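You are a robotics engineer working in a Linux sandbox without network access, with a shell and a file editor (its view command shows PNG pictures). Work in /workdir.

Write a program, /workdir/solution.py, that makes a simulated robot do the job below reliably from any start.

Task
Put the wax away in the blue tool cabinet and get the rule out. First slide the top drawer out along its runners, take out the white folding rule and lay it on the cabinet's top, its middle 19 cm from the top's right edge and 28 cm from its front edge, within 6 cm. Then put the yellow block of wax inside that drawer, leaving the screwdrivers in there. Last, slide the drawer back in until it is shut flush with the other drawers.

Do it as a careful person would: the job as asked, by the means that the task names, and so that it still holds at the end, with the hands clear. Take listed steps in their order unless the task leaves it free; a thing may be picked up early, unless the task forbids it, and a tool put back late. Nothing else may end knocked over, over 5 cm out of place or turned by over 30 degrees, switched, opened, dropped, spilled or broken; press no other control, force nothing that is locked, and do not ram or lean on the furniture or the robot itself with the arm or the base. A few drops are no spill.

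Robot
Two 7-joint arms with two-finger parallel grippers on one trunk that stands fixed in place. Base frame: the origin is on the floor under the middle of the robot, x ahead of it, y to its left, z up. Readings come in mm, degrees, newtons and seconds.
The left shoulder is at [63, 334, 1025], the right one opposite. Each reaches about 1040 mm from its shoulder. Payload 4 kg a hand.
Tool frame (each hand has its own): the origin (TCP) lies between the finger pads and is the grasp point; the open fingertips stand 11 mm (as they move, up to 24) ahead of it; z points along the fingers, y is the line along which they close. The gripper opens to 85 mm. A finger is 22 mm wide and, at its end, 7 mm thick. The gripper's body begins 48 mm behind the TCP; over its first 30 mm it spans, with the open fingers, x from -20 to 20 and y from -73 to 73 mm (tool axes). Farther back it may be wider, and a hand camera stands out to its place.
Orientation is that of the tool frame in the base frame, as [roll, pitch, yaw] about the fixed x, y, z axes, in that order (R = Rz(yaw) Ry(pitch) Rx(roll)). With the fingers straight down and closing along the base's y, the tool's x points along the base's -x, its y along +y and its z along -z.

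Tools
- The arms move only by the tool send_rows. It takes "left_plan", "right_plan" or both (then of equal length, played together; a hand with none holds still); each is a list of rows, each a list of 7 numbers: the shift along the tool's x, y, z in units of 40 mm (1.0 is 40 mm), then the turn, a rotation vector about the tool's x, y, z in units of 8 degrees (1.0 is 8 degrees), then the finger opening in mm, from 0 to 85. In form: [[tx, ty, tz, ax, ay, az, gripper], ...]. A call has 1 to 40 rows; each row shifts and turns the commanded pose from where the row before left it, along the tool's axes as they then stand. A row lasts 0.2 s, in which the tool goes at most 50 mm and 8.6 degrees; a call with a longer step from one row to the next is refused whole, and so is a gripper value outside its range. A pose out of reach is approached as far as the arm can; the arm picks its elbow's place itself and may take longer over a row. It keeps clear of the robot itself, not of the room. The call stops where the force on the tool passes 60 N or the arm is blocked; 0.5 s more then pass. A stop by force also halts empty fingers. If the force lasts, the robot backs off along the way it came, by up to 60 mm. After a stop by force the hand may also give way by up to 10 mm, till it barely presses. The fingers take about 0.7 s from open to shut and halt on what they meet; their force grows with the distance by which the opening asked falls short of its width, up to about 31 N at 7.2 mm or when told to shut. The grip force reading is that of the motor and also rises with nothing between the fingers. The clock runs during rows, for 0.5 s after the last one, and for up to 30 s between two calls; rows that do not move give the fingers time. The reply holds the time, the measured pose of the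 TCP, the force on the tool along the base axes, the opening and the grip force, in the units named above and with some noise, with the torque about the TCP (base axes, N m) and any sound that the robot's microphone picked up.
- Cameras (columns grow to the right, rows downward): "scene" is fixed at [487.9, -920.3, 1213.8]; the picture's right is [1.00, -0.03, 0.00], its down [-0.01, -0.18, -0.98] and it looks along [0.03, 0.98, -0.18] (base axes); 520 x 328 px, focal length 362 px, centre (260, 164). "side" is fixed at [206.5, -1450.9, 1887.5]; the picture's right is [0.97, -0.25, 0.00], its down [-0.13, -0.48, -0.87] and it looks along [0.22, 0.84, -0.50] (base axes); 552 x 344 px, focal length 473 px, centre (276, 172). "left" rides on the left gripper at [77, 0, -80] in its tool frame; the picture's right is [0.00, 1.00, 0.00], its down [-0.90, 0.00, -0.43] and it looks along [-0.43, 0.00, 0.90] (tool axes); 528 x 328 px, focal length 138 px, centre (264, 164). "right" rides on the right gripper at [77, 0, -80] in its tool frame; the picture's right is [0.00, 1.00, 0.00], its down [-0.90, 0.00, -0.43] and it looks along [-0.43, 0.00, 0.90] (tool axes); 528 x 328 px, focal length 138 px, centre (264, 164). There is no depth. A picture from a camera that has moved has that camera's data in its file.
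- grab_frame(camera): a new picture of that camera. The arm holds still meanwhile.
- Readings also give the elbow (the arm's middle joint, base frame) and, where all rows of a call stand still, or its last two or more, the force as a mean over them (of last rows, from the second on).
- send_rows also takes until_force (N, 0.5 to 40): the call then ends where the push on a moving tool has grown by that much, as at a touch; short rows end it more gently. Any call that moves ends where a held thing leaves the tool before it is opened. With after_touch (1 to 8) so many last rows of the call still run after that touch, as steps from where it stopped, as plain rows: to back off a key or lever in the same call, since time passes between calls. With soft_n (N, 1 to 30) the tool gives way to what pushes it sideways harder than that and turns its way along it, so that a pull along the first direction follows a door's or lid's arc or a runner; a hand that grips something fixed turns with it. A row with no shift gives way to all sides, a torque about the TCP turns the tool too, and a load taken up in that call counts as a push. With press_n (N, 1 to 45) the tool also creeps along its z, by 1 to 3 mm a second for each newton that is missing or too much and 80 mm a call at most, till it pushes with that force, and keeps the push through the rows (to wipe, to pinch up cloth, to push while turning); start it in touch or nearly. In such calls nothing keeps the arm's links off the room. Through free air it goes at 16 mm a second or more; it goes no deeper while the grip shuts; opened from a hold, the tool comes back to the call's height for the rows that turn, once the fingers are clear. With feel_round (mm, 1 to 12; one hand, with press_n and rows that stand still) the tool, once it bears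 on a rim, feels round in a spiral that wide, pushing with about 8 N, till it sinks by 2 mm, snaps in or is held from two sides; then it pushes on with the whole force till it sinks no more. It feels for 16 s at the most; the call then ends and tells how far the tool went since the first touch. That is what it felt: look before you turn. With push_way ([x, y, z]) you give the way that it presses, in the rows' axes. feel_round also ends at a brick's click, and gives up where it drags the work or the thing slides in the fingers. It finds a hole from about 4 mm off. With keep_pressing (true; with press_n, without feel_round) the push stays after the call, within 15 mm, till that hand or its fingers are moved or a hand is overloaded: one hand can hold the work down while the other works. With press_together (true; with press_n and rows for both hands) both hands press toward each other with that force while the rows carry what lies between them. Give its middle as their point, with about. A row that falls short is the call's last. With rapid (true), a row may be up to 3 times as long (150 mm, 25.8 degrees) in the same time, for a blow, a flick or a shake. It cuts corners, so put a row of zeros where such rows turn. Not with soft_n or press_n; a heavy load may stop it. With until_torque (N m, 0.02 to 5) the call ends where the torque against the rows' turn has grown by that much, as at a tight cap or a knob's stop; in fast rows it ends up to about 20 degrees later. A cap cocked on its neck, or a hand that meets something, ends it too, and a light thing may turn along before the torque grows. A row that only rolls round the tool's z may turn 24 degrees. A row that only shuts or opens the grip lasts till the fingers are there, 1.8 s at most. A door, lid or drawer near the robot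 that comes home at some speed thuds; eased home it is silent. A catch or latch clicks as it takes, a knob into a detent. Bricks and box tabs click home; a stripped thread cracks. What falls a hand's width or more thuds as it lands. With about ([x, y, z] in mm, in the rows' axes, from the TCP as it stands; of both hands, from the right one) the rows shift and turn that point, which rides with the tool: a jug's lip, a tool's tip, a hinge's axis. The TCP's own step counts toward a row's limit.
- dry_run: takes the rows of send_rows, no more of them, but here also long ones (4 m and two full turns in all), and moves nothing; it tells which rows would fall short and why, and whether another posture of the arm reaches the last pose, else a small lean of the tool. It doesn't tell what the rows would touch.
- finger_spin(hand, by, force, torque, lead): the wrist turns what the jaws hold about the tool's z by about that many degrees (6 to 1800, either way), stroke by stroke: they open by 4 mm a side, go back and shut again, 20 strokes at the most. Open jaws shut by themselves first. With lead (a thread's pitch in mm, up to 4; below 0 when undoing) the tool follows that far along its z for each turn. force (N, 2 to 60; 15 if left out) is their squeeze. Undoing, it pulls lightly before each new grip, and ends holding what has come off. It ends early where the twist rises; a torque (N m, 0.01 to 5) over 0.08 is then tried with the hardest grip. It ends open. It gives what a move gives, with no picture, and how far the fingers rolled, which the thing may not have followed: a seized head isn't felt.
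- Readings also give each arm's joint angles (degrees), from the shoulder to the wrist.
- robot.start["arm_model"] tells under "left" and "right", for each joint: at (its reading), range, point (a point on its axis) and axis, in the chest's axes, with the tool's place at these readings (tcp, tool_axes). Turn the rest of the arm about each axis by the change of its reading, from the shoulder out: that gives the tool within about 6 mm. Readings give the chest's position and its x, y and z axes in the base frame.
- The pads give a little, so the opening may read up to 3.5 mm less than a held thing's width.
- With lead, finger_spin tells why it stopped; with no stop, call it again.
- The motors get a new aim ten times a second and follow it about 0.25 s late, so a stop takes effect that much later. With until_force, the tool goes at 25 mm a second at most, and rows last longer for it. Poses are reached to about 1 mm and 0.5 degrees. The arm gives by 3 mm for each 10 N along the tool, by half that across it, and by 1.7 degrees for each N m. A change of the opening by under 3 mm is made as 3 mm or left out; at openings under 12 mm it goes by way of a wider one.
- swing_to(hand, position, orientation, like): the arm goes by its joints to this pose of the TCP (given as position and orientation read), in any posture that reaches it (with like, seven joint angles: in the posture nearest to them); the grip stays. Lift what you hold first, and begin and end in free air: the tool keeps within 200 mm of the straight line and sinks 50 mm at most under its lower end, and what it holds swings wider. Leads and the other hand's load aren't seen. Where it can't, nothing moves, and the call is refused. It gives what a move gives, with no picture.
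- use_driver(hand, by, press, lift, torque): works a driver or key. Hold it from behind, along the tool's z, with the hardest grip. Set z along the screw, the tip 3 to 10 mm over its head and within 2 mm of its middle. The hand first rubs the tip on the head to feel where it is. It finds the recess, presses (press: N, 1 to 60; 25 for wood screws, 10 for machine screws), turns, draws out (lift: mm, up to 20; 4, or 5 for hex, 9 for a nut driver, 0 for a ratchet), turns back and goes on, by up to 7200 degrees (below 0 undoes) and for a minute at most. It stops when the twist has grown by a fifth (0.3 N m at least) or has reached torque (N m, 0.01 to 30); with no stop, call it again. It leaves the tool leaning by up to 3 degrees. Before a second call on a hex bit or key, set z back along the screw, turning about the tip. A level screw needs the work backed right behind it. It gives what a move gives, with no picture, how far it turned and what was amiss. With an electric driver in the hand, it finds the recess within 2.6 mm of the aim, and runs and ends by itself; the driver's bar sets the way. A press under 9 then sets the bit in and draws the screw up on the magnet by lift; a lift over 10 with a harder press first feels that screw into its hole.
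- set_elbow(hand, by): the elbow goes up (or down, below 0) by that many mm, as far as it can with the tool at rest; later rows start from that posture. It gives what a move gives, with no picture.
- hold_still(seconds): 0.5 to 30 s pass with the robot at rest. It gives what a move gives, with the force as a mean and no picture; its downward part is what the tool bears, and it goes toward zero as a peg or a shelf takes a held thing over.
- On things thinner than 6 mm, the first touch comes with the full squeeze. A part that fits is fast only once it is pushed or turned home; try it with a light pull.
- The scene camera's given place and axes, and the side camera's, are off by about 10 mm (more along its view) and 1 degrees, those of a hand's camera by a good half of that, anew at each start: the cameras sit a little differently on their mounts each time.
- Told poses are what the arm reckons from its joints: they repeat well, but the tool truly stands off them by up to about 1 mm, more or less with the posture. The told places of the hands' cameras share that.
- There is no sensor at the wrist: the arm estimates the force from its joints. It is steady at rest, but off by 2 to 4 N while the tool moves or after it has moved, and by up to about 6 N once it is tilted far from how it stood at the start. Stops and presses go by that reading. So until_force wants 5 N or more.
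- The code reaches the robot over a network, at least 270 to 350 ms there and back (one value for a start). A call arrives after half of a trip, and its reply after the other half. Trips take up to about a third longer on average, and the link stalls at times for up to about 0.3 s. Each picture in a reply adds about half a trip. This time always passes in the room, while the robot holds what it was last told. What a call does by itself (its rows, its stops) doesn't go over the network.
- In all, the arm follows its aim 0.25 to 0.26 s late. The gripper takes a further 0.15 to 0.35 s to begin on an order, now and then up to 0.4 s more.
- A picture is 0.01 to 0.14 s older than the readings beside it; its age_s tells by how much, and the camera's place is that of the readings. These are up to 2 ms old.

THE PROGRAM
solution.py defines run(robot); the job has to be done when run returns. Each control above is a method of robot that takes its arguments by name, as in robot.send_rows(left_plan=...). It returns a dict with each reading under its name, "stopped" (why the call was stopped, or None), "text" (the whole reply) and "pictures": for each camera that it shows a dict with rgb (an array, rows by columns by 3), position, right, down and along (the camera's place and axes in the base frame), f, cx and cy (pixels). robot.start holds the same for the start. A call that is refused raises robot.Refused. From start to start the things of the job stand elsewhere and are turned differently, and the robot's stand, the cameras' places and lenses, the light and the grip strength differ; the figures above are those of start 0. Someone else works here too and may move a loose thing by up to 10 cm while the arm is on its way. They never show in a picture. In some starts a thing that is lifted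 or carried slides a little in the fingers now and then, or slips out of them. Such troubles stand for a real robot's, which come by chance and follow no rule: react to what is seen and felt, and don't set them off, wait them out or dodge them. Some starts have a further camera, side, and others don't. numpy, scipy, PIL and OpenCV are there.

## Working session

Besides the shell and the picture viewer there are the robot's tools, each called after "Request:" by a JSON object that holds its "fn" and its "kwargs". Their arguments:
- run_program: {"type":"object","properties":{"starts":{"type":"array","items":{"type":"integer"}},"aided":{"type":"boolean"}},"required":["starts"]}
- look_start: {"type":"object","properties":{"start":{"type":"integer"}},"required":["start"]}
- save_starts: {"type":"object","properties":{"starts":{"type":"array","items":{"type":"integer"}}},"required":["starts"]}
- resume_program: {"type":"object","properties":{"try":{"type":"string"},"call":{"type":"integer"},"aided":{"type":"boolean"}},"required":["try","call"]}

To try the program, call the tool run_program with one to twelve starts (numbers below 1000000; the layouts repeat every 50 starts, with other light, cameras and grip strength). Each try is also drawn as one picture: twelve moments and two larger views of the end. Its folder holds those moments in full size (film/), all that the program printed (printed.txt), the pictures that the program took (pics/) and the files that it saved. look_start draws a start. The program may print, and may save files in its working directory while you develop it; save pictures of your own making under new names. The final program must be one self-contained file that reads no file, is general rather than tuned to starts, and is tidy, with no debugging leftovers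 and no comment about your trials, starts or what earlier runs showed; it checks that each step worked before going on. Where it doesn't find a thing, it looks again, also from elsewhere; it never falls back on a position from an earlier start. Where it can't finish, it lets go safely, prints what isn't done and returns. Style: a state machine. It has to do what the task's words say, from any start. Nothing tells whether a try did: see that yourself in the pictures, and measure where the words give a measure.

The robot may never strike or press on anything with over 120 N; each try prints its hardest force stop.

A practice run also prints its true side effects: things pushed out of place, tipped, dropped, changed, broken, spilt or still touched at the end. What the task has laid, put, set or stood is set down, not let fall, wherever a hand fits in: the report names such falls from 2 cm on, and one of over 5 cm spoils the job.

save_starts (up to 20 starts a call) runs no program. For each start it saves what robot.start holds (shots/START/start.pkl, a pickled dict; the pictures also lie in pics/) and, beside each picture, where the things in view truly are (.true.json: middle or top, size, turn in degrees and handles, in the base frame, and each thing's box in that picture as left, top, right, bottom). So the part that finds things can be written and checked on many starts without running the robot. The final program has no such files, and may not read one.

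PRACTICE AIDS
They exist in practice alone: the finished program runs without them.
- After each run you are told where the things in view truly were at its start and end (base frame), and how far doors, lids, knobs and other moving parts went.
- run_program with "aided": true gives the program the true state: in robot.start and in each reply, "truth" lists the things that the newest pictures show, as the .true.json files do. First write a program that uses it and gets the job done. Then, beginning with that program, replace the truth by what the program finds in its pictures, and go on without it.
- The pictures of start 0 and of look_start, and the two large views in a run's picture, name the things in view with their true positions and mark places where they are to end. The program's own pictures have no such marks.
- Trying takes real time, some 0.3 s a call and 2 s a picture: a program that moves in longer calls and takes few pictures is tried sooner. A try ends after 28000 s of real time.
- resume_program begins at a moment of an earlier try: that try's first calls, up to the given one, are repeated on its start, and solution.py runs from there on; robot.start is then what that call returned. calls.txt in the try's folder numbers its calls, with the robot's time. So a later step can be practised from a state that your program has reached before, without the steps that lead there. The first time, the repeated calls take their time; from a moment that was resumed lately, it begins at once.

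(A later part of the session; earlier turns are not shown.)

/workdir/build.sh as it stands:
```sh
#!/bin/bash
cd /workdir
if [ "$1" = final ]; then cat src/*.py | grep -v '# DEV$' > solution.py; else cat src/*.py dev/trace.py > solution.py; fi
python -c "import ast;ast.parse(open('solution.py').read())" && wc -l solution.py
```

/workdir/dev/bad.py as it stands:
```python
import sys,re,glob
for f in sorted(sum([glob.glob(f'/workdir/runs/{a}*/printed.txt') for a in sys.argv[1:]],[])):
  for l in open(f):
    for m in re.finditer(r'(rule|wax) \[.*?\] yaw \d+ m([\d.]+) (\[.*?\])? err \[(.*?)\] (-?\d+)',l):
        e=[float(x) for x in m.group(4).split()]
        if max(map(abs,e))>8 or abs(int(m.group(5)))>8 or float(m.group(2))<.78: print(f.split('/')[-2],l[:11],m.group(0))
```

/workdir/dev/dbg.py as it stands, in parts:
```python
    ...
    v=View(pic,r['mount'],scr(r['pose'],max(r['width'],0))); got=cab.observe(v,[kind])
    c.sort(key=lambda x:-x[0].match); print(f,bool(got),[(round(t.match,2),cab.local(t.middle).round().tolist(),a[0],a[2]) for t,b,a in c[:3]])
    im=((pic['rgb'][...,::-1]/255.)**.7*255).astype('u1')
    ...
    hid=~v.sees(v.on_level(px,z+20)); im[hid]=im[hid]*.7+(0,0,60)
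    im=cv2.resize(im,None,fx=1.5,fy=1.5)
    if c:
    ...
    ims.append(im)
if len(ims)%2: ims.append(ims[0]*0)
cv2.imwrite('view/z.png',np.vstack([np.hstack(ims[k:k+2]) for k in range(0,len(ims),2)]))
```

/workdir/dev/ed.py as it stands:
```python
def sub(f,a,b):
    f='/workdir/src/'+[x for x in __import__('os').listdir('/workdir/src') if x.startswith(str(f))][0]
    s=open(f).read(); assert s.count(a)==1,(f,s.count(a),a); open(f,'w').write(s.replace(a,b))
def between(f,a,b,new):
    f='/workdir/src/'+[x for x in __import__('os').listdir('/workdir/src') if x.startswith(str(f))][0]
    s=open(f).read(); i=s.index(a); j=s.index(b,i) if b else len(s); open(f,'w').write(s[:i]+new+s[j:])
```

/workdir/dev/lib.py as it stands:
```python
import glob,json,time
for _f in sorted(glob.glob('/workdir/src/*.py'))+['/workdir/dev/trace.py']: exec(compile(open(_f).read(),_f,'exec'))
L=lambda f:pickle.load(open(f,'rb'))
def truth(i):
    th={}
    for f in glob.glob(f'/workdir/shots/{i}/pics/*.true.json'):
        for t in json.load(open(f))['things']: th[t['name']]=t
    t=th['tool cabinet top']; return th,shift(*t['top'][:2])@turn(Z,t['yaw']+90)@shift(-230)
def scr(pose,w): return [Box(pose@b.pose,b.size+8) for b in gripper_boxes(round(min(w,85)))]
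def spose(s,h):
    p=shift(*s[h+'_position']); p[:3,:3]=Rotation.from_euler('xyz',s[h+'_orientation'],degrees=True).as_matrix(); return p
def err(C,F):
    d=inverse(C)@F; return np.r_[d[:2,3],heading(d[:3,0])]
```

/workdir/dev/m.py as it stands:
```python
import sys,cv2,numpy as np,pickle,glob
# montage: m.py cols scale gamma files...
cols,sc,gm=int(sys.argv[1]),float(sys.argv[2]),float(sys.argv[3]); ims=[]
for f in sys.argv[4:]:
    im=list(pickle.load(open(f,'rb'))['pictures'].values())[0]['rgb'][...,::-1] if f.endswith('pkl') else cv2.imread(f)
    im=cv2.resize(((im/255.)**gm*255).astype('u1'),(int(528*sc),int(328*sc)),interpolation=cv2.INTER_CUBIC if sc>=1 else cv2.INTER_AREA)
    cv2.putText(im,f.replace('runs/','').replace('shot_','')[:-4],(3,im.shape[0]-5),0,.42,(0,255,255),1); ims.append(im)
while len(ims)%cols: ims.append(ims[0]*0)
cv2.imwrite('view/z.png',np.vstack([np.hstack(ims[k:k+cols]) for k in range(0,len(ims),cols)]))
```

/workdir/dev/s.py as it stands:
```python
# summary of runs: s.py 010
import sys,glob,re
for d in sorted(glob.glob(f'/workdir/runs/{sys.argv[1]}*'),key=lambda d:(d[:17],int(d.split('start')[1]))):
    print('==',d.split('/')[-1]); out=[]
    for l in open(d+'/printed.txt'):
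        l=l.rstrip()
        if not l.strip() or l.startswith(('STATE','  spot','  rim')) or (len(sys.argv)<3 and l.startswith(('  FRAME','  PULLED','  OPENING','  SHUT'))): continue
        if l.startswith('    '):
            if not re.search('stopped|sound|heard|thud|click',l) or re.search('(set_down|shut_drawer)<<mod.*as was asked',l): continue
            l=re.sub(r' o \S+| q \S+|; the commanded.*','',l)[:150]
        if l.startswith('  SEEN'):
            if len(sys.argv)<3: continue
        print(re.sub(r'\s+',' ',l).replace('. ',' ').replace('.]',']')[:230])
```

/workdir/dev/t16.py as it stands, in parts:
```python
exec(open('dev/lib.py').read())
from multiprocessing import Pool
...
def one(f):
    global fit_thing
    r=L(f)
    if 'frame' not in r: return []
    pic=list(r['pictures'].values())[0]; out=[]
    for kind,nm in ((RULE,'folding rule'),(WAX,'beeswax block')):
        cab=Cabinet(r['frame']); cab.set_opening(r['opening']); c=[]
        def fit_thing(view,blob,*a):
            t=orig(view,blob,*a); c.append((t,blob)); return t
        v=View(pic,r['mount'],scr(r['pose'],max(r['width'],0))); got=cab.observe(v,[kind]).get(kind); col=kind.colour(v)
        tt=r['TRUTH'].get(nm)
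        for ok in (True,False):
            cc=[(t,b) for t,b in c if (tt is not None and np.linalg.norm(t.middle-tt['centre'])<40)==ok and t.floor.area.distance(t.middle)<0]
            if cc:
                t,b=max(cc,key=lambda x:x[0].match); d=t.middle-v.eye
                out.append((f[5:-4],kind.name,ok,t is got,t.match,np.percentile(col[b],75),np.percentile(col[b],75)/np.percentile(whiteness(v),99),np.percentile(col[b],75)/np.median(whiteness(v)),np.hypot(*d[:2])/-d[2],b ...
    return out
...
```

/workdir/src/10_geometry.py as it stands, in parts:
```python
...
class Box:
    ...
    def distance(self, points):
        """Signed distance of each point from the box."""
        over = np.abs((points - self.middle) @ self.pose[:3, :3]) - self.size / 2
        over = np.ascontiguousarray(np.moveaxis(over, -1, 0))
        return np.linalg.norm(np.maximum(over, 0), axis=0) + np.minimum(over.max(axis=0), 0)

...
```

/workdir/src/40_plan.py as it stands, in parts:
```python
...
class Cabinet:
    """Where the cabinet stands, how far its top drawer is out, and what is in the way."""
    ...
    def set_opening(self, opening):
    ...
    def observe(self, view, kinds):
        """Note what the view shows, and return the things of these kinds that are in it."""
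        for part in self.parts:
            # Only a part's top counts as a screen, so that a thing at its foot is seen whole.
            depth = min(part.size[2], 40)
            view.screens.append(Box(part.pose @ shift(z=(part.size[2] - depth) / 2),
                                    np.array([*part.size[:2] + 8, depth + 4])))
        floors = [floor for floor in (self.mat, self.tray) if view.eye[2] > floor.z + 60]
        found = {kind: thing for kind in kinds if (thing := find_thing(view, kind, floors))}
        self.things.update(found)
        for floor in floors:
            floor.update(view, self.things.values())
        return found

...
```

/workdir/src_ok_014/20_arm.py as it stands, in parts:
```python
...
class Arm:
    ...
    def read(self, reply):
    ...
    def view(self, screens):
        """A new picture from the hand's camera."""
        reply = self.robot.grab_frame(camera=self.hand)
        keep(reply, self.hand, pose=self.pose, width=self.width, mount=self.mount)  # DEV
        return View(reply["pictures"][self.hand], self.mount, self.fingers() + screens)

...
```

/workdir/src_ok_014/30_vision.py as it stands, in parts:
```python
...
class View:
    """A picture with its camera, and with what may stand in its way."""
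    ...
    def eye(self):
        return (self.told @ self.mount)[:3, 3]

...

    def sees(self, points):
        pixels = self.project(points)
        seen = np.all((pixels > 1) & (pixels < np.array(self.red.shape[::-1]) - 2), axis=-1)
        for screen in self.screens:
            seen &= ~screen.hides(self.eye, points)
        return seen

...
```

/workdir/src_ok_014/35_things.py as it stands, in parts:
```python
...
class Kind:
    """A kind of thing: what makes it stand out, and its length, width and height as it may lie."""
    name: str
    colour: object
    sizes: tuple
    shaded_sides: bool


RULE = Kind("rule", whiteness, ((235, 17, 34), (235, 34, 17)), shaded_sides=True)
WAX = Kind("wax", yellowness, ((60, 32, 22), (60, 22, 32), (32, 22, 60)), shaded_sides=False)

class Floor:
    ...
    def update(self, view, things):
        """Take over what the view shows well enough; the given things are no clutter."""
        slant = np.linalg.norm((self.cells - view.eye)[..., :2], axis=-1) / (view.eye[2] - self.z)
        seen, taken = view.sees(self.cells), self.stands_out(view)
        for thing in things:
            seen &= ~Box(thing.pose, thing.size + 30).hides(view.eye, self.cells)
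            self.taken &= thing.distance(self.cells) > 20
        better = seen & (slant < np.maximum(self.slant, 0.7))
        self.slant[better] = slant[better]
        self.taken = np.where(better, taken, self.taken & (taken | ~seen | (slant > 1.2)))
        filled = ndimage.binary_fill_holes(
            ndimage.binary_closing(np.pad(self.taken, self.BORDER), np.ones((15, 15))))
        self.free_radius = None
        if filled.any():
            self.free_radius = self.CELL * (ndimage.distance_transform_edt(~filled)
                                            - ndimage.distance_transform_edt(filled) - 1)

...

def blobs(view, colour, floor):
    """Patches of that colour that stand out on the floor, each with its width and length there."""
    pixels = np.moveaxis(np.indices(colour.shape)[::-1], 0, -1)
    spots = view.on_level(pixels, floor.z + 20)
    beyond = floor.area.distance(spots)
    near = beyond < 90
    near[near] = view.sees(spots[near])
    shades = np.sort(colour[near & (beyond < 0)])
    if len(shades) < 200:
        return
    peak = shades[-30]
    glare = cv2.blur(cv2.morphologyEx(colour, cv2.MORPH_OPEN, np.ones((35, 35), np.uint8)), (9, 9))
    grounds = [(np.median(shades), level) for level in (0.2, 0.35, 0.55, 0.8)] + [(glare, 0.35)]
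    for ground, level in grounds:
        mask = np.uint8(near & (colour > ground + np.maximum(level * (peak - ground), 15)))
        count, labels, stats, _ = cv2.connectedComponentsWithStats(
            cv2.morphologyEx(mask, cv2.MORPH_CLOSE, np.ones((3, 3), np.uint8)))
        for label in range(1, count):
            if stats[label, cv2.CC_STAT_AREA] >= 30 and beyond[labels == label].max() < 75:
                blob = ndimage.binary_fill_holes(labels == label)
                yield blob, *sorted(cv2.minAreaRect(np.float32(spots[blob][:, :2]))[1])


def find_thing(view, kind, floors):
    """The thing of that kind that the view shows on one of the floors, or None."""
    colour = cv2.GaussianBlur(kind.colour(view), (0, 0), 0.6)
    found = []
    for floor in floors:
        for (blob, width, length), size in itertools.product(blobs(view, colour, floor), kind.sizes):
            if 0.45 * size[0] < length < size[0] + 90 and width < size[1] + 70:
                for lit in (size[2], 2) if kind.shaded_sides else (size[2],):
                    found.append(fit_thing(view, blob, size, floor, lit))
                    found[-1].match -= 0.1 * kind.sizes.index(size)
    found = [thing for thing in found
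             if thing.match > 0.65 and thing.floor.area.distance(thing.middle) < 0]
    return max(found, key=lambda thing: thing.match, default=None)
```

```bash
cd /workdir && python - <<'E'
exec(open('dev/ed.py').read())
sub(35,'''    colour: object
''','''    colour: object
    faintest: float
''')
sub(35,'whiteness, ((235','whiteness, 75, ((235')
sub(35,'yellowness, ((60','yellowness, 35, ((60')
sub(35,'''def blobs(view, colour, floor):''','''def blobs(view, colour, faintest, floor):''')
sub(35,'''    near = beyond < 90
''','''    near = (beyond < 90) & (view.slant(spots) < 3.5)
''')
sub(35,'''    if len(shades) < 200:
        return
''','''    if len(shades) < 200 or shades[-30] < faintest:
        return
''')
sub(35,'''            if stats[label, cv2.CC_STAT_AREA] >= 30 and beyond[labels == label].max() < 75:
                blob = ndimage.binary_fill_holes(labels == label)
                yield''','''            blob = labels == label
            if beyond[blob].max() < 75 and np.percentile(colour[blob], 75) > faintest:
                blob = ndimage.binary_fill_holes(blob)
                yield''')
sub(35,'''        count, labels, stats, _ =''','''        _, labels, stats, _ =''')
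sub(35,'for label in range(1, count):','for label in 1 + np.flatnonzero(stats[1:, cv2.CC_STAT_AREA] >= 30):')
sub(35,'''    near = (beyond < 90) & (view.slant(spots) < 3.5)
''','''    near = beyond < 90
''')
between(35,'def find_thing',None,'''def find_thing(view, kind, floors, last_seen):
    """The thing of that kind that the view shows on one of the floors, or None.

    Where the thing was last seen a fair match will do; elsewhere it takes a good one.
    """
    def credible(thing):
        familiar = last_seen is not None and np.linalg.norm(thing.middle - last_seen.middle) < 30
        return (thing.match > (0.65 if familiar else 0.77) and view.slant(thing.middle) < 2.3
                and thing.floor.area.distance(thing.middle) < 0)

    colour = cv2.GaussianBlur(kind.colour(view), (0, 0), 0.6)
    found = []
    for floor in floors:
        for blob, width, length in blobs(view, colour, kind.faintest, floor):
            for rank, size in enumerate(kind.sizes):
                if 0.45 * size[0] < length < size[0] + 90 and width < size[1] + 70:
                    for lit in (size[2], 2) if kind.shaded_sides else (size[2],):
                        found.append(fit_thing(view, blob, size, floor, lit))
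                        found[-1].match -= 0.1 * rank
    return max(filter(credible, found), key=lambda thing: thing.match, default=None)
''')
sub(35,'''        slant = np.linalg.norm((self.cells - view.eye)[..., :2], axis=-1) / (view.eye[2] - self.z)
''','''        slant = view.slant(self.cells)
''')
sub(30,'''    def sees(self''','''    def slant(self, points):
        """How far the sight lines run sideways for each unit that they come down."""
        offsets = self.eye - points
        return np.linalg.norm(offsets[..., :2], axis=-1) / offsets[..., 2]

    def sees(self''')
sub(40,'''        found = {kind: thing for kind in kinds if (thing := find_thing(view, kind, floors))}
''','''        found = {kind: thing for kind in kinds
                 if (thing := find_thing(view, kind, floors, self.things.get(kind)))}
''')
E
./build.sh; cat > dev/slips.py <<'E'
import sys,re,glob,numpy as np
for f in sorted(sum([glob.glob(f'/workdir/runs/{a}*/printed.txt') for a in sys.argv[1:]],[])):
  L=open(f).read().split('\n'); w=0
  for i,l in enumerate(L):
    if 'FRAME' in l:
        m=re.match(r'\s*FRAME \[\s*(\S+)\s+(\S+?)\s*\] (\S+)',l); cx,cy,a=map(float,m.groups()); a=np.radians(a)
    if l.startswith('    ') and 'grip<pick_up' in l: w=l.split(' w ')[1].split()[0]; t0=float(l.split()[0])
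    if l.startswith('    ') and 'held thing left' in l:
        p=np.array(l.split()[3].split(','),float); d=p[:2]-(cx,cy); k='rule' if float(w)<20 else 'wax|rule'
        nxt=next((m.group(0) for x in L[i:] if 'SEEN' in x for m in [re.search(('rule' if float(w)<20 else 'wax')+r' \[.*?\] yaw \d+ m[\d.]+ (\[.*?\])?',x)] if m),'')
        print(f.split('/')[-2],w,round(float(l.split()[0])-t0,1),l.split()[2],round(d@(np.cos(a),np.sin(a))+230),round(d@(-np.sin(a),np.cos(a))),p[2],'->',re.sub(r'\s+',' ',nxt))
E
python dev/slips.py 010 011 014 015; grep -h SEEN runs/01[0-5]*/printed.txt | grep -oE '(rule|wax) \[[^]]*\] yaw [0-9]+ m[0-9.]+ \[[^]]*\]' 
```

```text
1526 solution.py
010_start0 31.9 12.9 ease<set_down -144 -98 891.0 -> wax [-146. -99. 810.] yaw 60 m0.97 
010_start2 16.7 14.2 set_down 270 -152 1039.0 -> rule [ 227. -135. 977.] yaw 41 m0.89 
010_start2 16.7 4.3 set_down 275 -154 1039.0 -> rule [ 244. -136. 977.] yaw 32 m0.83 
011_start21 32.1 9.5 ease<set_down -147 -102 987.0 -> wax [-147. -100. 810.] yaw 60 m0.99 
011_start7 32.0 8.0 ease<set_down -146 -99 1010.0 -> wax [-146. -101. 810.] yaw 45 m0.97 
015_start12 31.9 2.8 ease<pick_up 182 36 1038.0 -> wax [188. 36. 971.] yaw 3 m0.99 
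015_start14 16.7 14.0 set_down 186 -163 1039.0 -> rule [ 148. -167. 977.] yaw 152 m0.96 
015_start17 16.8 4.0 ease<pick_up -161 -27 911.0 -> rule [-159. -17. 816.] yaw 88 m0.98 
015_start17 16.8 4.3 ease<pick_up -160 -9 920.0 -> rule [-165. -20. 808.] yaw 89 m0.87 [235 34 17]
015_start8 16.8 8.9 ease<pick_up -201 -143 1034.0 -> rule [-202. -134. 816.] yaw 97 m0.97 
015_start8 32.0 2.2 ease<pick_up 103 -232 1024.0 -> wax [ 105. -232. 971.] yaw 38 m0.98 
rule [-165.  -20.  808.] yaw 89 m0.87 [235  34  17]
rule [-163.  -20.  808.] yaw 89 m0.84 [235  34  17]
rule [-163.  -21.  808.] yaw 89 m0.85 [235  34  17]
rule [ 260. -152.  968.] yaw 150 m0.86 [235  34  17]
rule [ 260. -152.  968.] yaw 150 m0.88 [235  34  17]
rule [ 260. -152.  968.] yaw 150 m0.88 [235  34  17]
rule [-229. -148.  808.] yaw 88 m0.65 [235  34  17]
```

```bash
cd /workdir && cat > dev/clut.py <<'E'
# clut.py run n : clutter map after first n shots
exec(open('dev/lib.py').read())
ims=[]
for a in sys.argv[1:]:
    run,n=a.split(':'); R=[L(f) for f in sorted(glob.glob(f'runs/{run}/shot_*.pkl'))]
    fr=R[-1]['frame']; mounts={list(r['pictures'])[0]:r['mount'] for r in R}; cab=Cabinet(fr)
    for r in R[:int(n)]:
        h,pic=list(r['pictures'].items())[0]
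        if r.get('opening',0)!=cab.opening: cab.set_opening(r['opening'])
        cab.observe(View(pic,mounts[h],scr(r['pose'],max(r['width'],0))),[WAX,RULE] if 'frame' in r else [WAX])
    m=np.vstack([cv2.resize(np.uint8(fl.taken*155+(0 if fl.free_radius is None else 60*(fl.free_radius[30:-30,30:-30]<0))+40)[::-1,::-1],(256,160),interpolation=0) for fl in (cab.mat,cab.tray)]); m[160]=0; m[:,0]=0
    cv2.putText(m,a,(3,315),0,.4,255); ims.append(m)
while len(ims)%4: ims.append(ims[0]*0)
cv2.imwrite('view/z.png',np.vstack([np.hstack(ims[k:k+4]) for k in range(0,len(ims),4)]))
E
python dev/clut.py 015_start16:10 015_start10:12 015_start12:12 015_start8:13 015_start17:16 015_start14:16 015_start9:10 015_start11:10
```

```text
(no output)
```

View /workdir/view/z.png

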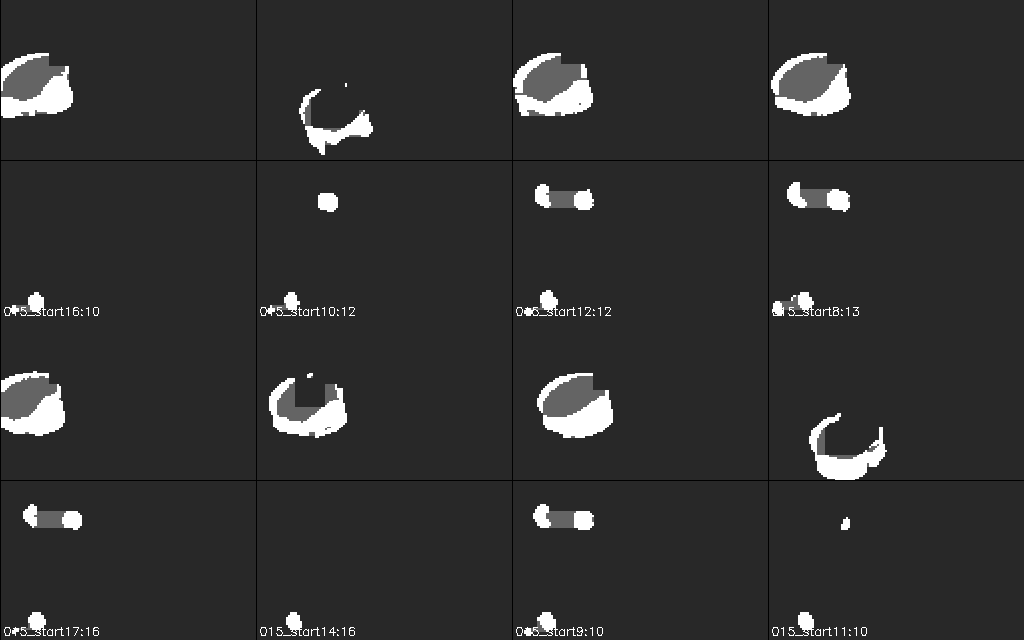

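Request:
{"fn": "run_program", "kwargs": {"starts": [18,19,20,23,24,25,26,28,29,77], "aided": true}}

```text
start 18: the program ran to its end; ended at 358 s after 108 calls; force stops 0; side effects: none; picture: runs/016_start18/film.png
truly, at the start (base frame, mm): top tool cabinet drawer middle [609.0, 150.0, 841.0], slid to 0.0 (shut 0.0, open 375.0); tool cabinet top top [718.0, 150.0, 960.0], turned -90.0 degrees; beeswax block middle [716.0, 230.0, 971.0], turned 173.0 degrees; safety goggles middle [699.0, 374.0, 997.0], turned -75.0 degrees
truly, at the end (base frame, mm): top tool cabinet drawer middle [609.0, 150.0, 841.0], slid to -0.0 (shut 0.0, open 375.0); folding rule middle [771.0, -1.0, 977.0], turned -180.0 degrees; tool cabinet top top [718.0, 150.0, 960.0], turned -90.0 degrees; beeswax block middle [659.0, 48.0, 810.0], turned -149.0 degrees; safety goggles middle [699.0, 374.0, 997.0], turned -75.0 degrees
truly, parts that move: top tool cabinet drawer slides from 0 (shut) to 375 (open) mm: 0 at the start, 0 to 312.5 on the way, -0 at the end; second tool cabinet drawer slides from 0 (shut) to 375 (open) mm: 0 at the start, 0 to 0 on the way, 0 at the end; third tool cabinet drawer slides from 0 (shut) to 375 (open) mm: 0 at the start, 0 to 0 on the way, 0 at the end

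start 19: the program ran to its end; ended at 407 s after 125 calls; force stops 0; side effects: none; picture: runs/016_start19/film.png
truly, at the start (base frame, mm): top tool cabinet drawer middle [659.0, 150.0, 841.0], slid to 0.0 (shut 0.0, open 375.0); tool cabinet top top [768.0, 150.0, 960.0], turned -90.0 degrees; beeswax block middle [624.0, 22.0, 971.0], turned -135.0 degrees; safety goggles middle [692.0, 250.0, 997.0], turned -75.0 degrees
truly, at the end (base frame, mm): top tool cabinet drawer middle [659.0, 150.0, 841.0], slid to -0.0 (shut 0.0, open 375.0); folding rule middle [818.0, 0.0, 968.0], turned 45.0 degrees; tool cabinet top top [768.0, 150.0, 960.0], turned -90.0 degrees; beeswax block middle [710.0, 49.0, 810.0], turned -150.0 degrees; safety goggles middle [692.0, 250.0, 997.0], turned -75.0 degrees
truly, parts that move: top tool cabinet drawer slides from 0 (shut) to 375 (open) mm: 0 at the start, 0 to 315.6 on the way, -0 at the end; second tool cabinet drawer slides from 0 (shut) to 375 (open) mm: 0 at the start, 0 to 0 on the way, 0 at the end; third tool cabinet drawer slides from 0 (shut) to 375 (open) mm: 0 at the start, 0 to 0 on the way, 0 at the end

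start 20: the program ran to its end; ended at 341 s after 100 calls; force stops 0; side effects: none; picture: runs/016_start20/film.png
truly, at the start (base frame, mm): top tool cabinet drawer middle [609.0, 100.0, 841.0], slid to 0.0 (shut 0.0, open 375.0); tool cabinet top top [718.0, 100.0, 960.0], turned -90.0 degrees; beeswax block middle [529.0, 87.0, 971.0], turned -94.0 degrees; safety goggles middle [699.0, 322.0, 997.0], turned -75.0 degrees
truly, at the end (base frame, mm): top tool cabinet drawer middle [609.0, 100.0, 841.0], slid to -0.0 (shut 0.0, open 375.0); folding rule middle [771.0, -55.0, 977.0], turned 150.0 degrees; tool cabinet top top [718.0, 100.0, 960.0], turned -90.0 degrees; beeswax block middle [661.0, -4.0, 810.0], turned -120.0 degrees; safety goggles middle [699.0, 322.0, 997.0], turned -75.0 degrees
truly, parts that move: top tool cabinet drawer slides from 0 (shut) to 375 (open) mm: 0 at the start, 0 to 316.5 on the way, -0 at the end; second tool cabinet drawer slides from 0 (shut) to 375 (open) mm: 0 at the start, 0 to 0 on the way, 0 at the end; third tool cabinet drawer slides from 0 (shut) to 375 (open) mm: 0 at the start, 0 to 0 on the way, 0 at the end

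start 23: the program ran to its end; ended at 285 s after 88 calls; force stops 0; side effects: none; picture: runs/016_start23/film.png
truly, at the start (base frame, mm): top tool cabinet drawer middle [709.0, 50.0, 841.0], slid to 0.0 (shut 0.0, open 375.0); tool cabinet top top [818.0, 50.0, 960.0], turned -90.0 degrees; beeswax block middle [664.0, -44.0, 971.0], turned -64.0 degrees
truly, at the end (base frame, mm): top tool cabinet drawer middle [709.0, 50.0, 841.0], slid to -0.0 (shut 0.0, open 375.0); folding rule middle [852.0, -103.0, 977.0], turned 150.0 degrees; tool cabinet top top [818.0, 50.0, 960.0], turned -90.0 degrees; beeswax block middle [759.0, -53.0, 810.0], turned -90.0 degrees
truly, parts that move: top tool cabinet drawer slides from 0 (shut) to 375 (open) mm: 0 at the start, 0 to 313.5 on the way, -0 at the end; second tool cabinet drawer slides from 0 (shut) to 375 (open) mm: 0 at the start, 0 to 0 on the way, 0 at the end; third tool cabinet drawer slides from 0 (shut) to 375 (open) mm: 0 at the start, 0 to 0 on the way, 0 at the end

start 24: the program ran to its end; ended at 327 s after 104 calls; force stops 0; side effects: none; picture: runs/016_start24/film.png
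truly, at the start (base frame, mm): top tool cabinet drawer middle [609.0, 150.0, 841.0], slid to 0.0 (shut 0.0, open 375.0); tool cabinet top top [718.0, 150.0, 960.0], turned -90.0 degrees; beeswax block middle [625.0, 192.0, 971.0], turned 174.0 degrees; safety goggles middle [699.0, 372.0, 997.0], turned -75.0 degrees
truly, at the end (base frame, mm): top tool cabinet drawer middle [609.0, 150.0, 841.0], slid to -0.0 (shut 0.0, open 375.0); folding rule middle [771.0, -2.0, 977.0], turned 165.0 degrees; tool cabinet top top [718.0, 150.0, 960.0], turned -90.0 degrees; beeswax block middle [661.0, 47.0, 810.0], turned 150.0 degrees; safety goggles middle [699.0, 372.0, 997.0], turned -75.0 degrees
truly, parts that move: top tool cabinet drawer slides from 0 (shut) to 375 (open) mm: 0 at the start, 0 to 316.6 on the way, -0 at the end; second tool cabinet drawer slides from 0 (shut) to 375 (open) mm: 0 at the start, 0 to 0 on the way, 0 at the end; third tool cabinet drawer slides from 0 (shut) to 375 (open) mm: 0 at the start, 0 to 0 on the way, 0 at the end

start 25: the program ran to its end; ended at 325 s after 99 calls; force stops 0; side effects: none; picture: runs/016_start25/film.png
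truly, at the start (base frame, mm): top tool cabinet drawer middle [609.0, 200.0, 841.0], slid to 0.0 (shut 0.0, open 375.0); tool cabinet top top [718.0, 200.0, 960.0], turned -90.0 degrees; beeswax block middle [550.0, 35.0, 971.0], turned -13.0 degrees; safety goggles middle [607.0, 300.0, 997.0], turned -75.0 degrees
truly, at the end (base frame, mm): top tool cabinet drawer middle [609.0, 200.0, 841.0], slid to -0.0 (shut 0.0, open 375.0); folding rule middle [768.0, 51.0, 977.0], turned -120.0 degrees; tool cabinet top top [718.0, 200.0, 960.0], turned -90.0 degrees; beeswax block middle [660.0, 98.0, 810.0], turned 15.0 degrees; safety goggles middle [607.0, 300.0, 997.0], turned -75.0 degrees; stubby screwdriver middle [572.0, 389.0, 815.0], turned -65.0 degrees
truly, parts that move: top tool cabinet drawer slides from 0 (shut) to 375 (open) mm: 0 at the start, 0 to 316 on the way, -0 at the end; second tool cabinet drawer slides from 0 (shut) to 375 (open) mm: 0 at the start, 0 to 0 on the way, 0 at the end; third tool cabinet drawer slides from 0 (shut) to 375 (open) mm: 0 at the start, 0 to 0 on the way, 0 at the end

start 26: the program ran to its end; ended at 328 s after 97 calls; force stops 0; side effects: none; picture: runs/016_start26/film.png
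truly, at the start (base frame, mm): top tool cabinet drawer middle [609.0, 150.0, 841.0], slid to 0.0 (shut 0.0, open 375.0); tool cabinet top top [718.0, 150.0, 960.0], turned -90.0 degrees; beeswax block middle [804.0, 185.0, 971.0], turned -48.0 degrees; safety goggles middle [699.0, 384.0, 997.0], turned -75.0 degrees
truly, at the end (base frame, mm): top tool cabinet drawer middle [609.0, 150.0, 841.0], slid to -0.0 (shut 0.0, open 375.0); folding rule middle [759.0, 5.0, 977.0], turned 135.0 degrees; tool cabinet top top [718.0, 150.0, 960.0], turned -90.0 degrees; beeswax block middle [660.0, 48.0, 810.0], turned -105.0 degrees; safety goggles middle [699.0, 384.0, 997.0], turned -75.0 degrees
truly, parts that move: top tool cabinet drawer slides from 0 (shut) to 375 (open) mm: 0 at the start, 0 to 316.1 on the way, -0 at the end; second tool cabinet drawer slides from 0 (shut) to 375 (open) mm: 0 at the start, 0 to 0 on the way, 0 at the end; third tool cabinet drawer slides from 0 (shut) to 375 (open) mm: 0 at the start, 0 to 0 on the way, 0 at the end

start 28: the program ran to its end; ended at 281 s after 87 calls; force stops 0; side effects: none; picture: runs/016_start28/film.png
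truly, at the start (base frame, mm): top tool cabinet drawer middle [659.0, 100.0, 841.0], slid to 0.0 (shut 0.0, open 375.0); tool cabinet top top [768.0, 100.0, 960.0], turned -90.0 degrees; beeswax block middle [589.0, 224.0, 971.0], turned -170.0 degrees
truly, at the end (base frame, mm): top tool cabinet drawer middle [659.0, 100.0, 841.0], slid to -0.0 (shut 0.0, open 375.0); folding rule middle [820.0, -53.0, 977.0], turned 135.0 degrees; tool cabinet top top [768.0, 100.0, 960.0], turned -90.0 degrees; beeswax block middle [709.0, -1.0, 810.0], turned 150.0 degrees
truly, parts that move: top tool cabinet drawer slides from 0 (shut) to 375 (open) mm: 0 at the start, 0 to 314.4 on the way, -0 at the end; second tool cabinet drawer slides from 0 (shut) to 375 (open) mm: 0 at the start, 0 to 0 on the way, 0 at the end; third tool cabinet drawer slides from 0 (shut) to 375 (open) mm: 0 at the start, 0 to 0 on the way, 0 at the end

start 29: the program ran to its end; ended at 404 s after 117 calls; force stops 0; side effects: none; picture: runs/016_start29/film.png
truly, at the start (base frame, mm): top tool cabinet drawer middle [609.0, 100.0, 841.0], slid to 0.0 (shut 0.0, open 375.0); tool cabinet top top [718.0, 100.0, 960.0], turned -90.0 degrees; beeswax block middle [536.0, -8.0, 971.0], turned -160.0 degrees; safety goggles middle [643.0, 200.0, 997.0], turned -75.0 degrees
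truly, at the end (base frame, mm): top tool cabinet drawer middle [609.0, 100.0, 841.0], slid to -0.0 (shut 0.0, open 375.0); folding rule middle [769.0, -52.0, 977.0], turned -30.0 degrees; tool cabinet top top [718.0, 100.0, 960.0], turned -90.0 degrees; beeswax block middle [658.0, -7.0, 810.0], turned -120.0 degrees; safety goggles middle [643.0, 200.0, 997.0], turned -75.0 degrees
truly, parts that move: top tool cabinet drawer slides from 0 (shut) to 375 (open) mm: 0 at the start, 0 to 316.9 on the way, -0 at the end; second tool cabinet drawer slides from 0 (shut) to 375 (open) mm: 0 at the start, 0 to 0 on the way, 0 at the end; third tool cabinet drawer slides from 0 (shut) to 375 (open) mm: 0 at the start, 0 to 0 on the way, 0 at the end

start 77: the program ran to its end; ended at 313 s after 91 calls; force stops 0; side effects: none; picture: runs/016_start77/film.png
truly, at the start (base frame, mm): top tool cabinet drawer middle [607.0, -324.0, 841.0], slid to 0.0 (shut 0.0, open 375.0); tool cabinet top top [685.0, -402.0, 960.0], turned -135.0 degrees; beeswax block middle [753.0, -443.0, 971.0], turned 30.0 degrees; glue bottle middle [338.0, -904.0, 987.0], turned -135.0 degrees
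truly, at the end (base frame, mm): top tool cabinet drawer middle [607.0, -324.0, 841.0], slid to -0.0 (shut 0.0, open 375.0); folding rule middle [615.0, -545.0, 977.0], turned 120.0 degrees; tool cabinet top top [685.0, -402.0, 960.0], turned -135.0 degrees; beeswax block middle [571.0, -433.0, 810.0], turned -74.0 degrees
truly, parts that move: top tool cabinet drawer slides from 0 (shut) to 375 (open) mm: 0 at the start, 0 to 313.5 on the way, -0 at the end; second tool cabinet drawer slides from 0 (shut) to 375 (open) mm: 0 at the start, 0 to 0 on the way, 0 at the end; third tool cabinet drawer slides from 0 (shut) to 375 (open) mm: 0 at the start, 0 to 0 on the way, 0 at the end
```

```bash
cd /workdir && python dev/s.py 016 | uniq -c | cut -c9-150 | grep -v 'UP: stopped\|DOWN: stopped' | awk '!/PLAN/ || ($3+0==0 && substr($3,2)+0>25)'; python dev/bad.py 016; python dev/slips.py 016; rm -rf src_ok_014; cp -r src src_ok_016
```

```text
== 016_start18
 146.8 r ease<pick_up 333,92,1020 F 0,1,-1 w 0.0 heard: thud stopped in row 32 (right hand): the held thing left the tool
 PLAN l c30/g30 o80 r661 l(1,-12) roll-87 aside0
 239.2 l grip<pick_up 717,229,1004 F -2,0,6 w 5.1 stopped in row 1 (left hand): the held thing left the tool
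PICK_UP: the fingers have missed the wax
The job is done.
== 016_start19
 143.2 r ease<pick_up 358,119,1013 F 1,1,-1 w 0.0 heard: thud stopped in row 31 (right hand): the held thing left the tool
 185.2 l ease<pick_up 346,116,854 F 2,-1,0 w 0.0 stopped in row 5 (left hand): the held thing left the tool
 246.6 r set_down<<module> 811,-9,1021 F 0,1,1 w 0.0 stopped in row 3 (right hand): the held thing left the tool
SET_DOWN: the rule has slipped out
The job is done.
== 016_start20
 PLAN r c34/g3 o61 r457 l(18,-24) roll36 aside6
 156.4 r set_down 404,87,1039 F 0,0,1 w 0.0 heard: thud stopped in row 7 (right hand): the held thing left the tool
 PLAN l c31/g10 o85 r527 l(-0,-0) roll24 aside0
The job is done.
== 016_start23
 PLAN l c34/g16 o30 r865 l(-1,-40) roll-1 aside0
The job is done.
== 016_start24
 213.0 l set_down 512,103,1036 F 0,2,-1 w 0.0 stopped in row 6 (left hand): the held thing left the tool
The job is done.
== 016_start25
PICK_UP: the wax lies elsewhere now
The job is done.
== 016_start26
 149.1 l ease<pick_up 279,57,969 F 0,2,-1 w 0.0 heard: thud stopped in row 24 (left hand): the held thing left the tool
The job is done.
== 016_start28
 PLAN l c39/g0 o76 r538 l(-0,-0) roll20 aside0
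The job is done.
== 016_start29
 149.7 r set_down 397,70,1098 F 1,-2,2 w 0.0 heard: thud stopped in row 5 (right hand): the held thing left the tool
PICK_UP: the rule isn't seen where it was
 PLAN l c81/g56 o80 r580 l(-34,-5) roll-24 aside0
PICK_UP: the fingers have missed the wax
 PLAN l c109/g43 o70 r598 l(-7,-7) roll-47 aside0
The job is done.
== 016_start77
PICK_UP: the wax lies elsewhere now
The job is done.
016_start18   SEEN #20  rule [ 282. -151.  977.] yaw 1 m0.66  err [-0. -0.  0.] 1
016_start19   SEEN #11  wax [  86. -127.  971.] yaw 40 m0.69  err [-3. -1.  0.] -5
016_start19   SEEN #21  wax [  84. -128.  971.] yaw 42 m0.66  err [-5. -3.  0.] -3
016_start20   SEEN #9 r rule [-214.  -18.  816.] yaw 97 m0.73  err [-4. -3.  0.] -1
016_start24   SEEN #13  wax [141.  45. 971.] yaw 176 m0.74  err [4. 2. 0.] 2
016_start26   SEEN #13  rule [-216. -112.  816.] yaw 68 m0.67  err [ -1. -12.   0.] -1
016_start26   SEEN #14  rule [ 278. -148.  977.] yaw 135 m0.69  err [ 6. -6.  0.] -0
016_start26   SEEN #19  wax [-146.  -99.  810.] yaw 69 m0.70  err [-2.  1.  0.] -6
016_start29   SEEN #24  rule [ 283. -151.  977.] yaw 151 m0.77  err [2. 0. 0.] 1
016_start18 16.8 8.3 ease<pick_up -155 -56 1020.0 -> rule [-156. -47. 816.] yaw 143 m0.97 
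016_start18 5.1 0.0 grip<pick_up 229 80 1004.0 -> rule [ 281. -148. 977.] yaw 1 m0.97 
016_start19 16.9 8.0 ease<pick_up -178 -29 1013.0 -> rule [-188. -28. 808.] yaw 103 m0.88 [235 34 17]
016_start19 34.1 1.8 ease<pick_up -190 -32 854.0 -> wax [ 84. -128. 971.] yaw 42 m0.66 
016_start19 34.1 17.8 set_down<<module> 276 -156 1021.0 -> wax [ 84. -128. 971.] yaw 42 m0.66 
016_start20 16.8 11.5 set_down -82 -11 1039.0 -> rule [-108. -2. 816.] yaw 88 m0.95 
016_start24 31.9 4.9 set_down 24 -46 1036.0 -> wax [ 58. -21. 971.] yaw 167 m0.97 
016_start26 16.6 6.2 ease<pick_up -208 -91 969.0 -> rule [-213. -100. 816.] yaw 69 m0.97 
016_start29 16.7 11.1 set_down -91 -29 1098.0 -> rule [-78. 5. 816.] yaw 79 m0.98 
```

```bash
cd /workdir && python dev/s.py 016_start29 v | tail -28 | cut -c1-170; python dev/s.py 016_start18 v | tail -18 | cut -c1-170; python dev/clut.py 016_start29:18 016_start29:22 016_start18:15 016_start28:12; cp view/z.png view/y.png; python dev/m.py 3 0.9 0.7 runs/016_start29/shot_{13,17,19,20,22,23}_* runs/016_start18/shot_{16,17,18}_*
```

```text
SET_DOWN: stopped in row 5 (right hand): the held thing left the tool; the commanded pose is now the measured one
 SEEN #11 rule [-78 5 816] yaw 79 m0.98 err [ 0 -1 0] -0 clutter 278 194
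 PLAN l c3/g3 o61 r418 l(28,11) roll112 aside-1
 SEEN #12 rule [-80 5 816] yaw 79 m0.95 err [-2 -0 0] -0 clutter 276 189
 SEEN #13 clutter 276 153
PICK_UP: the rule isn't seen where it was
 SEEN #14 rule [-81 4 816] yaw 79 m0.96 err [-2 -1 0] -0 clutter 276 189
 PLAN l c8/g3 o61 r412 l(-28,-11) roll-69 aside-17
 SEEN #15 rule [-79 5 816] yaw 79 m0.98 err [-0 -0 0] -0 wax [ 48 -107 971] yaw 21 m0.93 err [ 0 -1 0] 1 clutter 276 197
 SEEN #16 rule [-77 7 816] yaw 78 m0.94 err [2 1 0] -1 clutter 276 194
 PLAN l c10/g3 o30 r798 l(-1,-30) roll-2 aside0
 SEEN #17 rule [ 282 -150 977] yaw 151 m0.97 err [1 2 0] 1 clutter 276 194
 SEEN #18 rule [ 280 -149 977] yaw 151 m0.98 err [-1 2 0] 1 wax [ 45 -108 971] yaw 26 m0.93 err [-4 -1 0] 6 clutter 261 194
 PLAN l c81/g56 o80 r580 l(-34,-5) roll-24 aside0
 SEEN #19 wax [ 48 -106 971] yaw 24 m0.97 err [-0 1 0] 4 clutter 261 194
 SEEN #20 wax [ 48 -106 971] yaw 22 m0.97 err [0 1 0] 2 clutter 261 194
PICK_UP: the fingers have missed the wax
 SEEN #21 wax [ 35 -150 971] yaw 64 m0.92 err [-1 1 0] 1 clutter 261 194
 SEEN #22 rule [ 281 -149 977] yaw 151 m0.98 err [-0 2 0] 1 clutter 254 194
 PLAN l c109/g43 o70 r598 l(-7,-7) roll-47 aside0
 SEEN #23 rule [ 282 -152 977] yaw 150 m0.84 err [ 1 -1 0] -0 wax [ 37 -152 971] yaw 63 m0.98 err [1 0 0] 0 clutter 254 194
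 SEEN #24 rule [ 283 -151 977] yaw 151 m0.77 err [2 0 0] 1 wax [ 37 -152 971] yaw 63 m0.97 err [ 1 -0 0] 0 clutter 254 194
 PLAN l c1/g43 o45 r435 l(-9,-3) roll-71 aside0
 SEEN #25 wax [-147 -105 810] yaw 60 m0.97 err [-0 -0 0] 0 clutter 254 174
 SEEN #26 rule [ 281 -150 977] yaw 151 m0.97 err [-0 2 0] 1 wax [-153 -106 810] yaw 61 m0.98 err [-6 -1 0] 1 clutter 259 174
 SHUT -1.3723114880320395
 OPENING 1.0 0.0
The job is done.
 PLAN r c3/g3 o30 r776 l(-13,-27) roll-25 aside0
 SEEN #14 rule [ 281 -150 977] yaw 1 m0.99 err [-1 -0 0] 1 wax [227 79 971] yaw 174 m0.90 err [-1 -2 0] 1 clutter 459 199
 PLAN l c30/g30 o80 r661 l(1,-12) roll-87 aside0
 SEEN #15 wax [229 80 971] yaw 174 m0.98 err [ 1 -1 0] 1 clutter 396 199
 SEEN #16 wax [229 80 971] yaw 173 m0.98 err [ 1 -1 0] 0 clutter 396 199
 239.2 l grip<pick_up 717,229,1004 F -2,0,6 w 5.1 stopped in row 1 (left hand): the held thing left the tool
PICK_UP: the fingers have missed the wax
 SEEN #17 wax [261 76 971] yaw 174 m0.98 err [ 0 -0 0] 1 clutter 396 199
 SEEN #18 rule [ 281 -148 977] yaw 1 m0.97 err [-1 2 0] 1 wax [260 77 971] yaw 171 m0.97 err [-1 1 0] -2 clutter 342 199
 PLAN l c9/g1 o76 r693 l(-0,-10) roll-1 aside0
 SEEN #19 rule [ 282 -150 977] yaw 1 m0.88 err [-0 -0 0] 1 wax [260 77 971] yaw 173 m0.97 err [-1 1 0] 0 clutter 320 199
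 SEEN #20 rule [ 282 -151 977] yaw 1 m0.66 err [-0 -0 0] 1 wax [260 77 971] yaw 174 m0.98 err [-1 1 0] 1 clutter 317 199
 PLAN l c4/g1 o45 r401 l(10,-3) roll75 aside0
 SEEN #21 wax [-145 -98 810] yaw 31 m0.96 err [-2 2 0] -0 clutter 317 177
 SEEN #22 rule [ 281 -148 977] yaw 1 m0.96 err [-1 2 0] 1 wax [-146 -101 810] yaw 32 m0.88 err [-3 -1 0] 1 clutter 309 177
 SHUT 0.026683014544687467
 OPENING 4.0 0.02668301454463567
The job is done.
```

View /workdir/view/y.png

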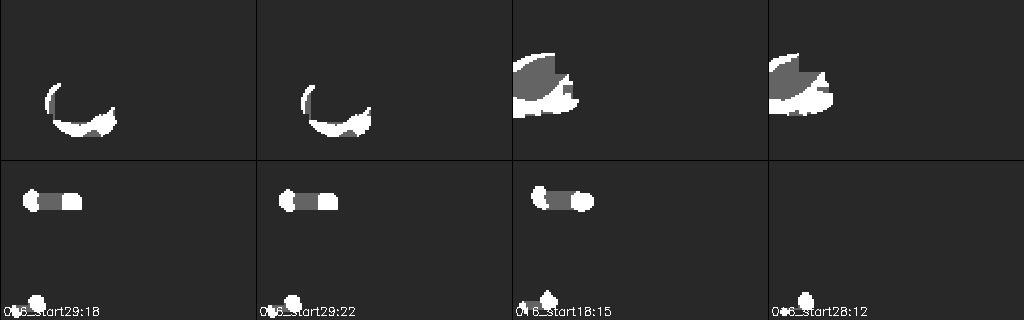

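View /workdir/view/z.png

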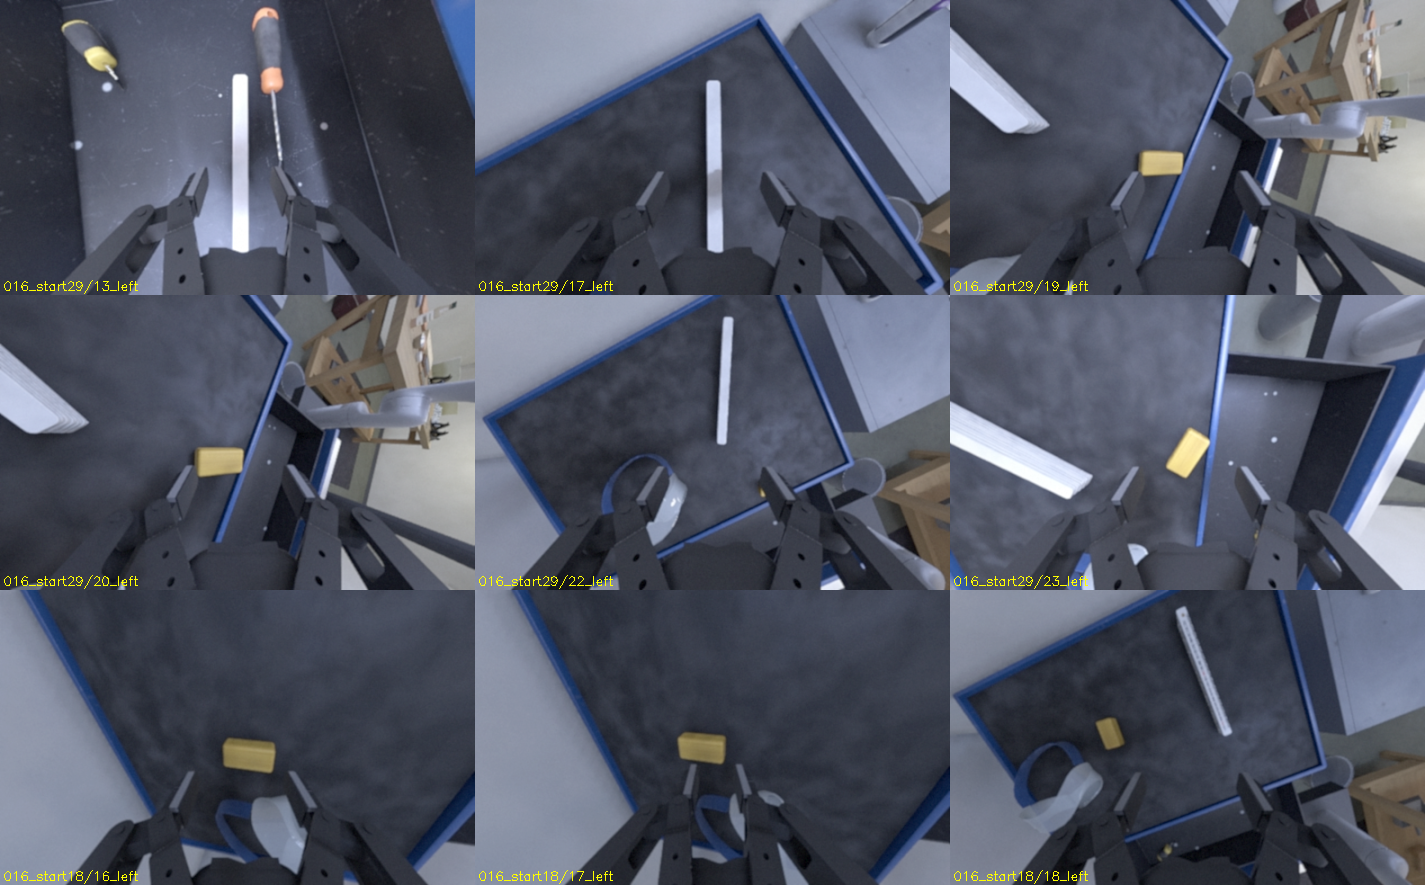

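```bash
cd /workdir && sed -i 's/fx=1.5,fy=1.5/fx=1.,fy=1./; s/\*1\.5/*1./g; s/if len(ims)%2: ims.append/while len(ims)%3: ims.append/; s/ims\[k:k+2\]) for k in range(0,len(ims),2)/ims[k:k+3]) for k in range(0,len(ims),3)/; s/round(t.match,2)/round(float(t.match),2)/' dev/dbg.py; python dev/dbg.py rule runs/016_start29/shot_13* runs/016_start26/shot_{13,14}* runs/016_start20/shot_09* runs/016_start18/shot_20*; cp view/z.png view/y.png;  python dev/dbg.py wax runs/016_start19/shot_{11,21}* runs/016_start24/shot_13* runs/016_start26/shot_19* runs/015_start17/shot_16*
```

```text
runs/016_start29/shot_13_left.pkl False [(0.26, [-23.0, 82.0, 816.0], (235, 17, 34), 2), (0.24, [-87.0, 15.0, 808.0], (235, 34, 17), 17), (0.24, [-87.0, 15.0, 808.0], (235, 34, 17), 2)]
runs/016_start26/shot_13_left.pkl False [(0.67, [-216.0, -112.0, 816.0], (235, 17, 34), 2), (0.67, [-216.0, -112.0, 816.0], (235, 17, 34), 34), (0.61, [-216.0, -112.0, 816.0], (235, 17, 34), 34)]
runs/016_start26/shot_14_left.pkl False [(0.69, [278.0, -148.0, 977.0], (235, 17, 34), 2), (0.69, [278.0, -148.0, 977.0], (235, 17, 34), 34), (0.65, [279.0, -149.0, 977.0], (235, 17, 34), 2)]
runs/016_start20/shot_09_right.pkl False [(0.73, [-214.0, -18.0, 816.0], (235, 17, 34), 34), (0.73, [-214.0, -18.0, 816.0], (235, 17, 34), 2), (0.71, [-214.0, -18.0, 816.0], (235, 17, 34), 34)]
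runs/016_start18/shot_20_left.pkl False [(0.66, [282.0, -151.0, 977.0], (235, 17, 34), 2), (0.16, [284.0, -148.0, 977.0], (235, 17, 34), 2), (0.14, [260.0, -189.0, 968.0], (235, 34, 17), 2)]
runs/016_start19/shot_11_right.pkl False [(0.69, [86.0, -127.0, 971.0], (60, 32, 22), 22), (0.62, [86.0, -128.0, 971.0], (60, 32, 22), 22), (0.43, [73.0, -123.0, 976.0], (60, 22, 32), 32)]
runs/016_start19/shot_21_right.pkl False [(0.66, [84.0, -128.0, 971.0], (60, 32, 22), 22), (0.66, [82.0, -129.0, 971.0], (60, 32, 22), 22), (0.66, [82.0, -129.0, 971.0], (60, 32, 22), 22)]
runs/016_start24/shot_13_left.pkl False [(0.74, [141.0, 45.0, 971.0], (60, 32, 22), 22), (0.7, [142.0, 45.0, 971.0], (60, 32, 22), 22), (0.7, [142.0, 45.0, 971.0], (60, 32, 22), 22)]
runs/016_start26/shot_19_left.pkl False [(0.7, [-146.0, -99.0, 810.0], (60, 32, 22), 22), (0.65, [-145.0, -100.0, 810.0], (60, 32, 22), 22), (0.65, [-145.0, -100.0, 810.0], (60, 32, 22), 22)]
runs/015_start17/shot_16_left.pkl False [(0.64, [-165.0, -96.0, 810.0], (60, 32, 22), 22), (0.57, [-166.0, -96.0, 810.0], (60, 32, 22), 22), (0.57, [-166.0, -96.0, 810.0], (60, 32, 22), 22)]
```

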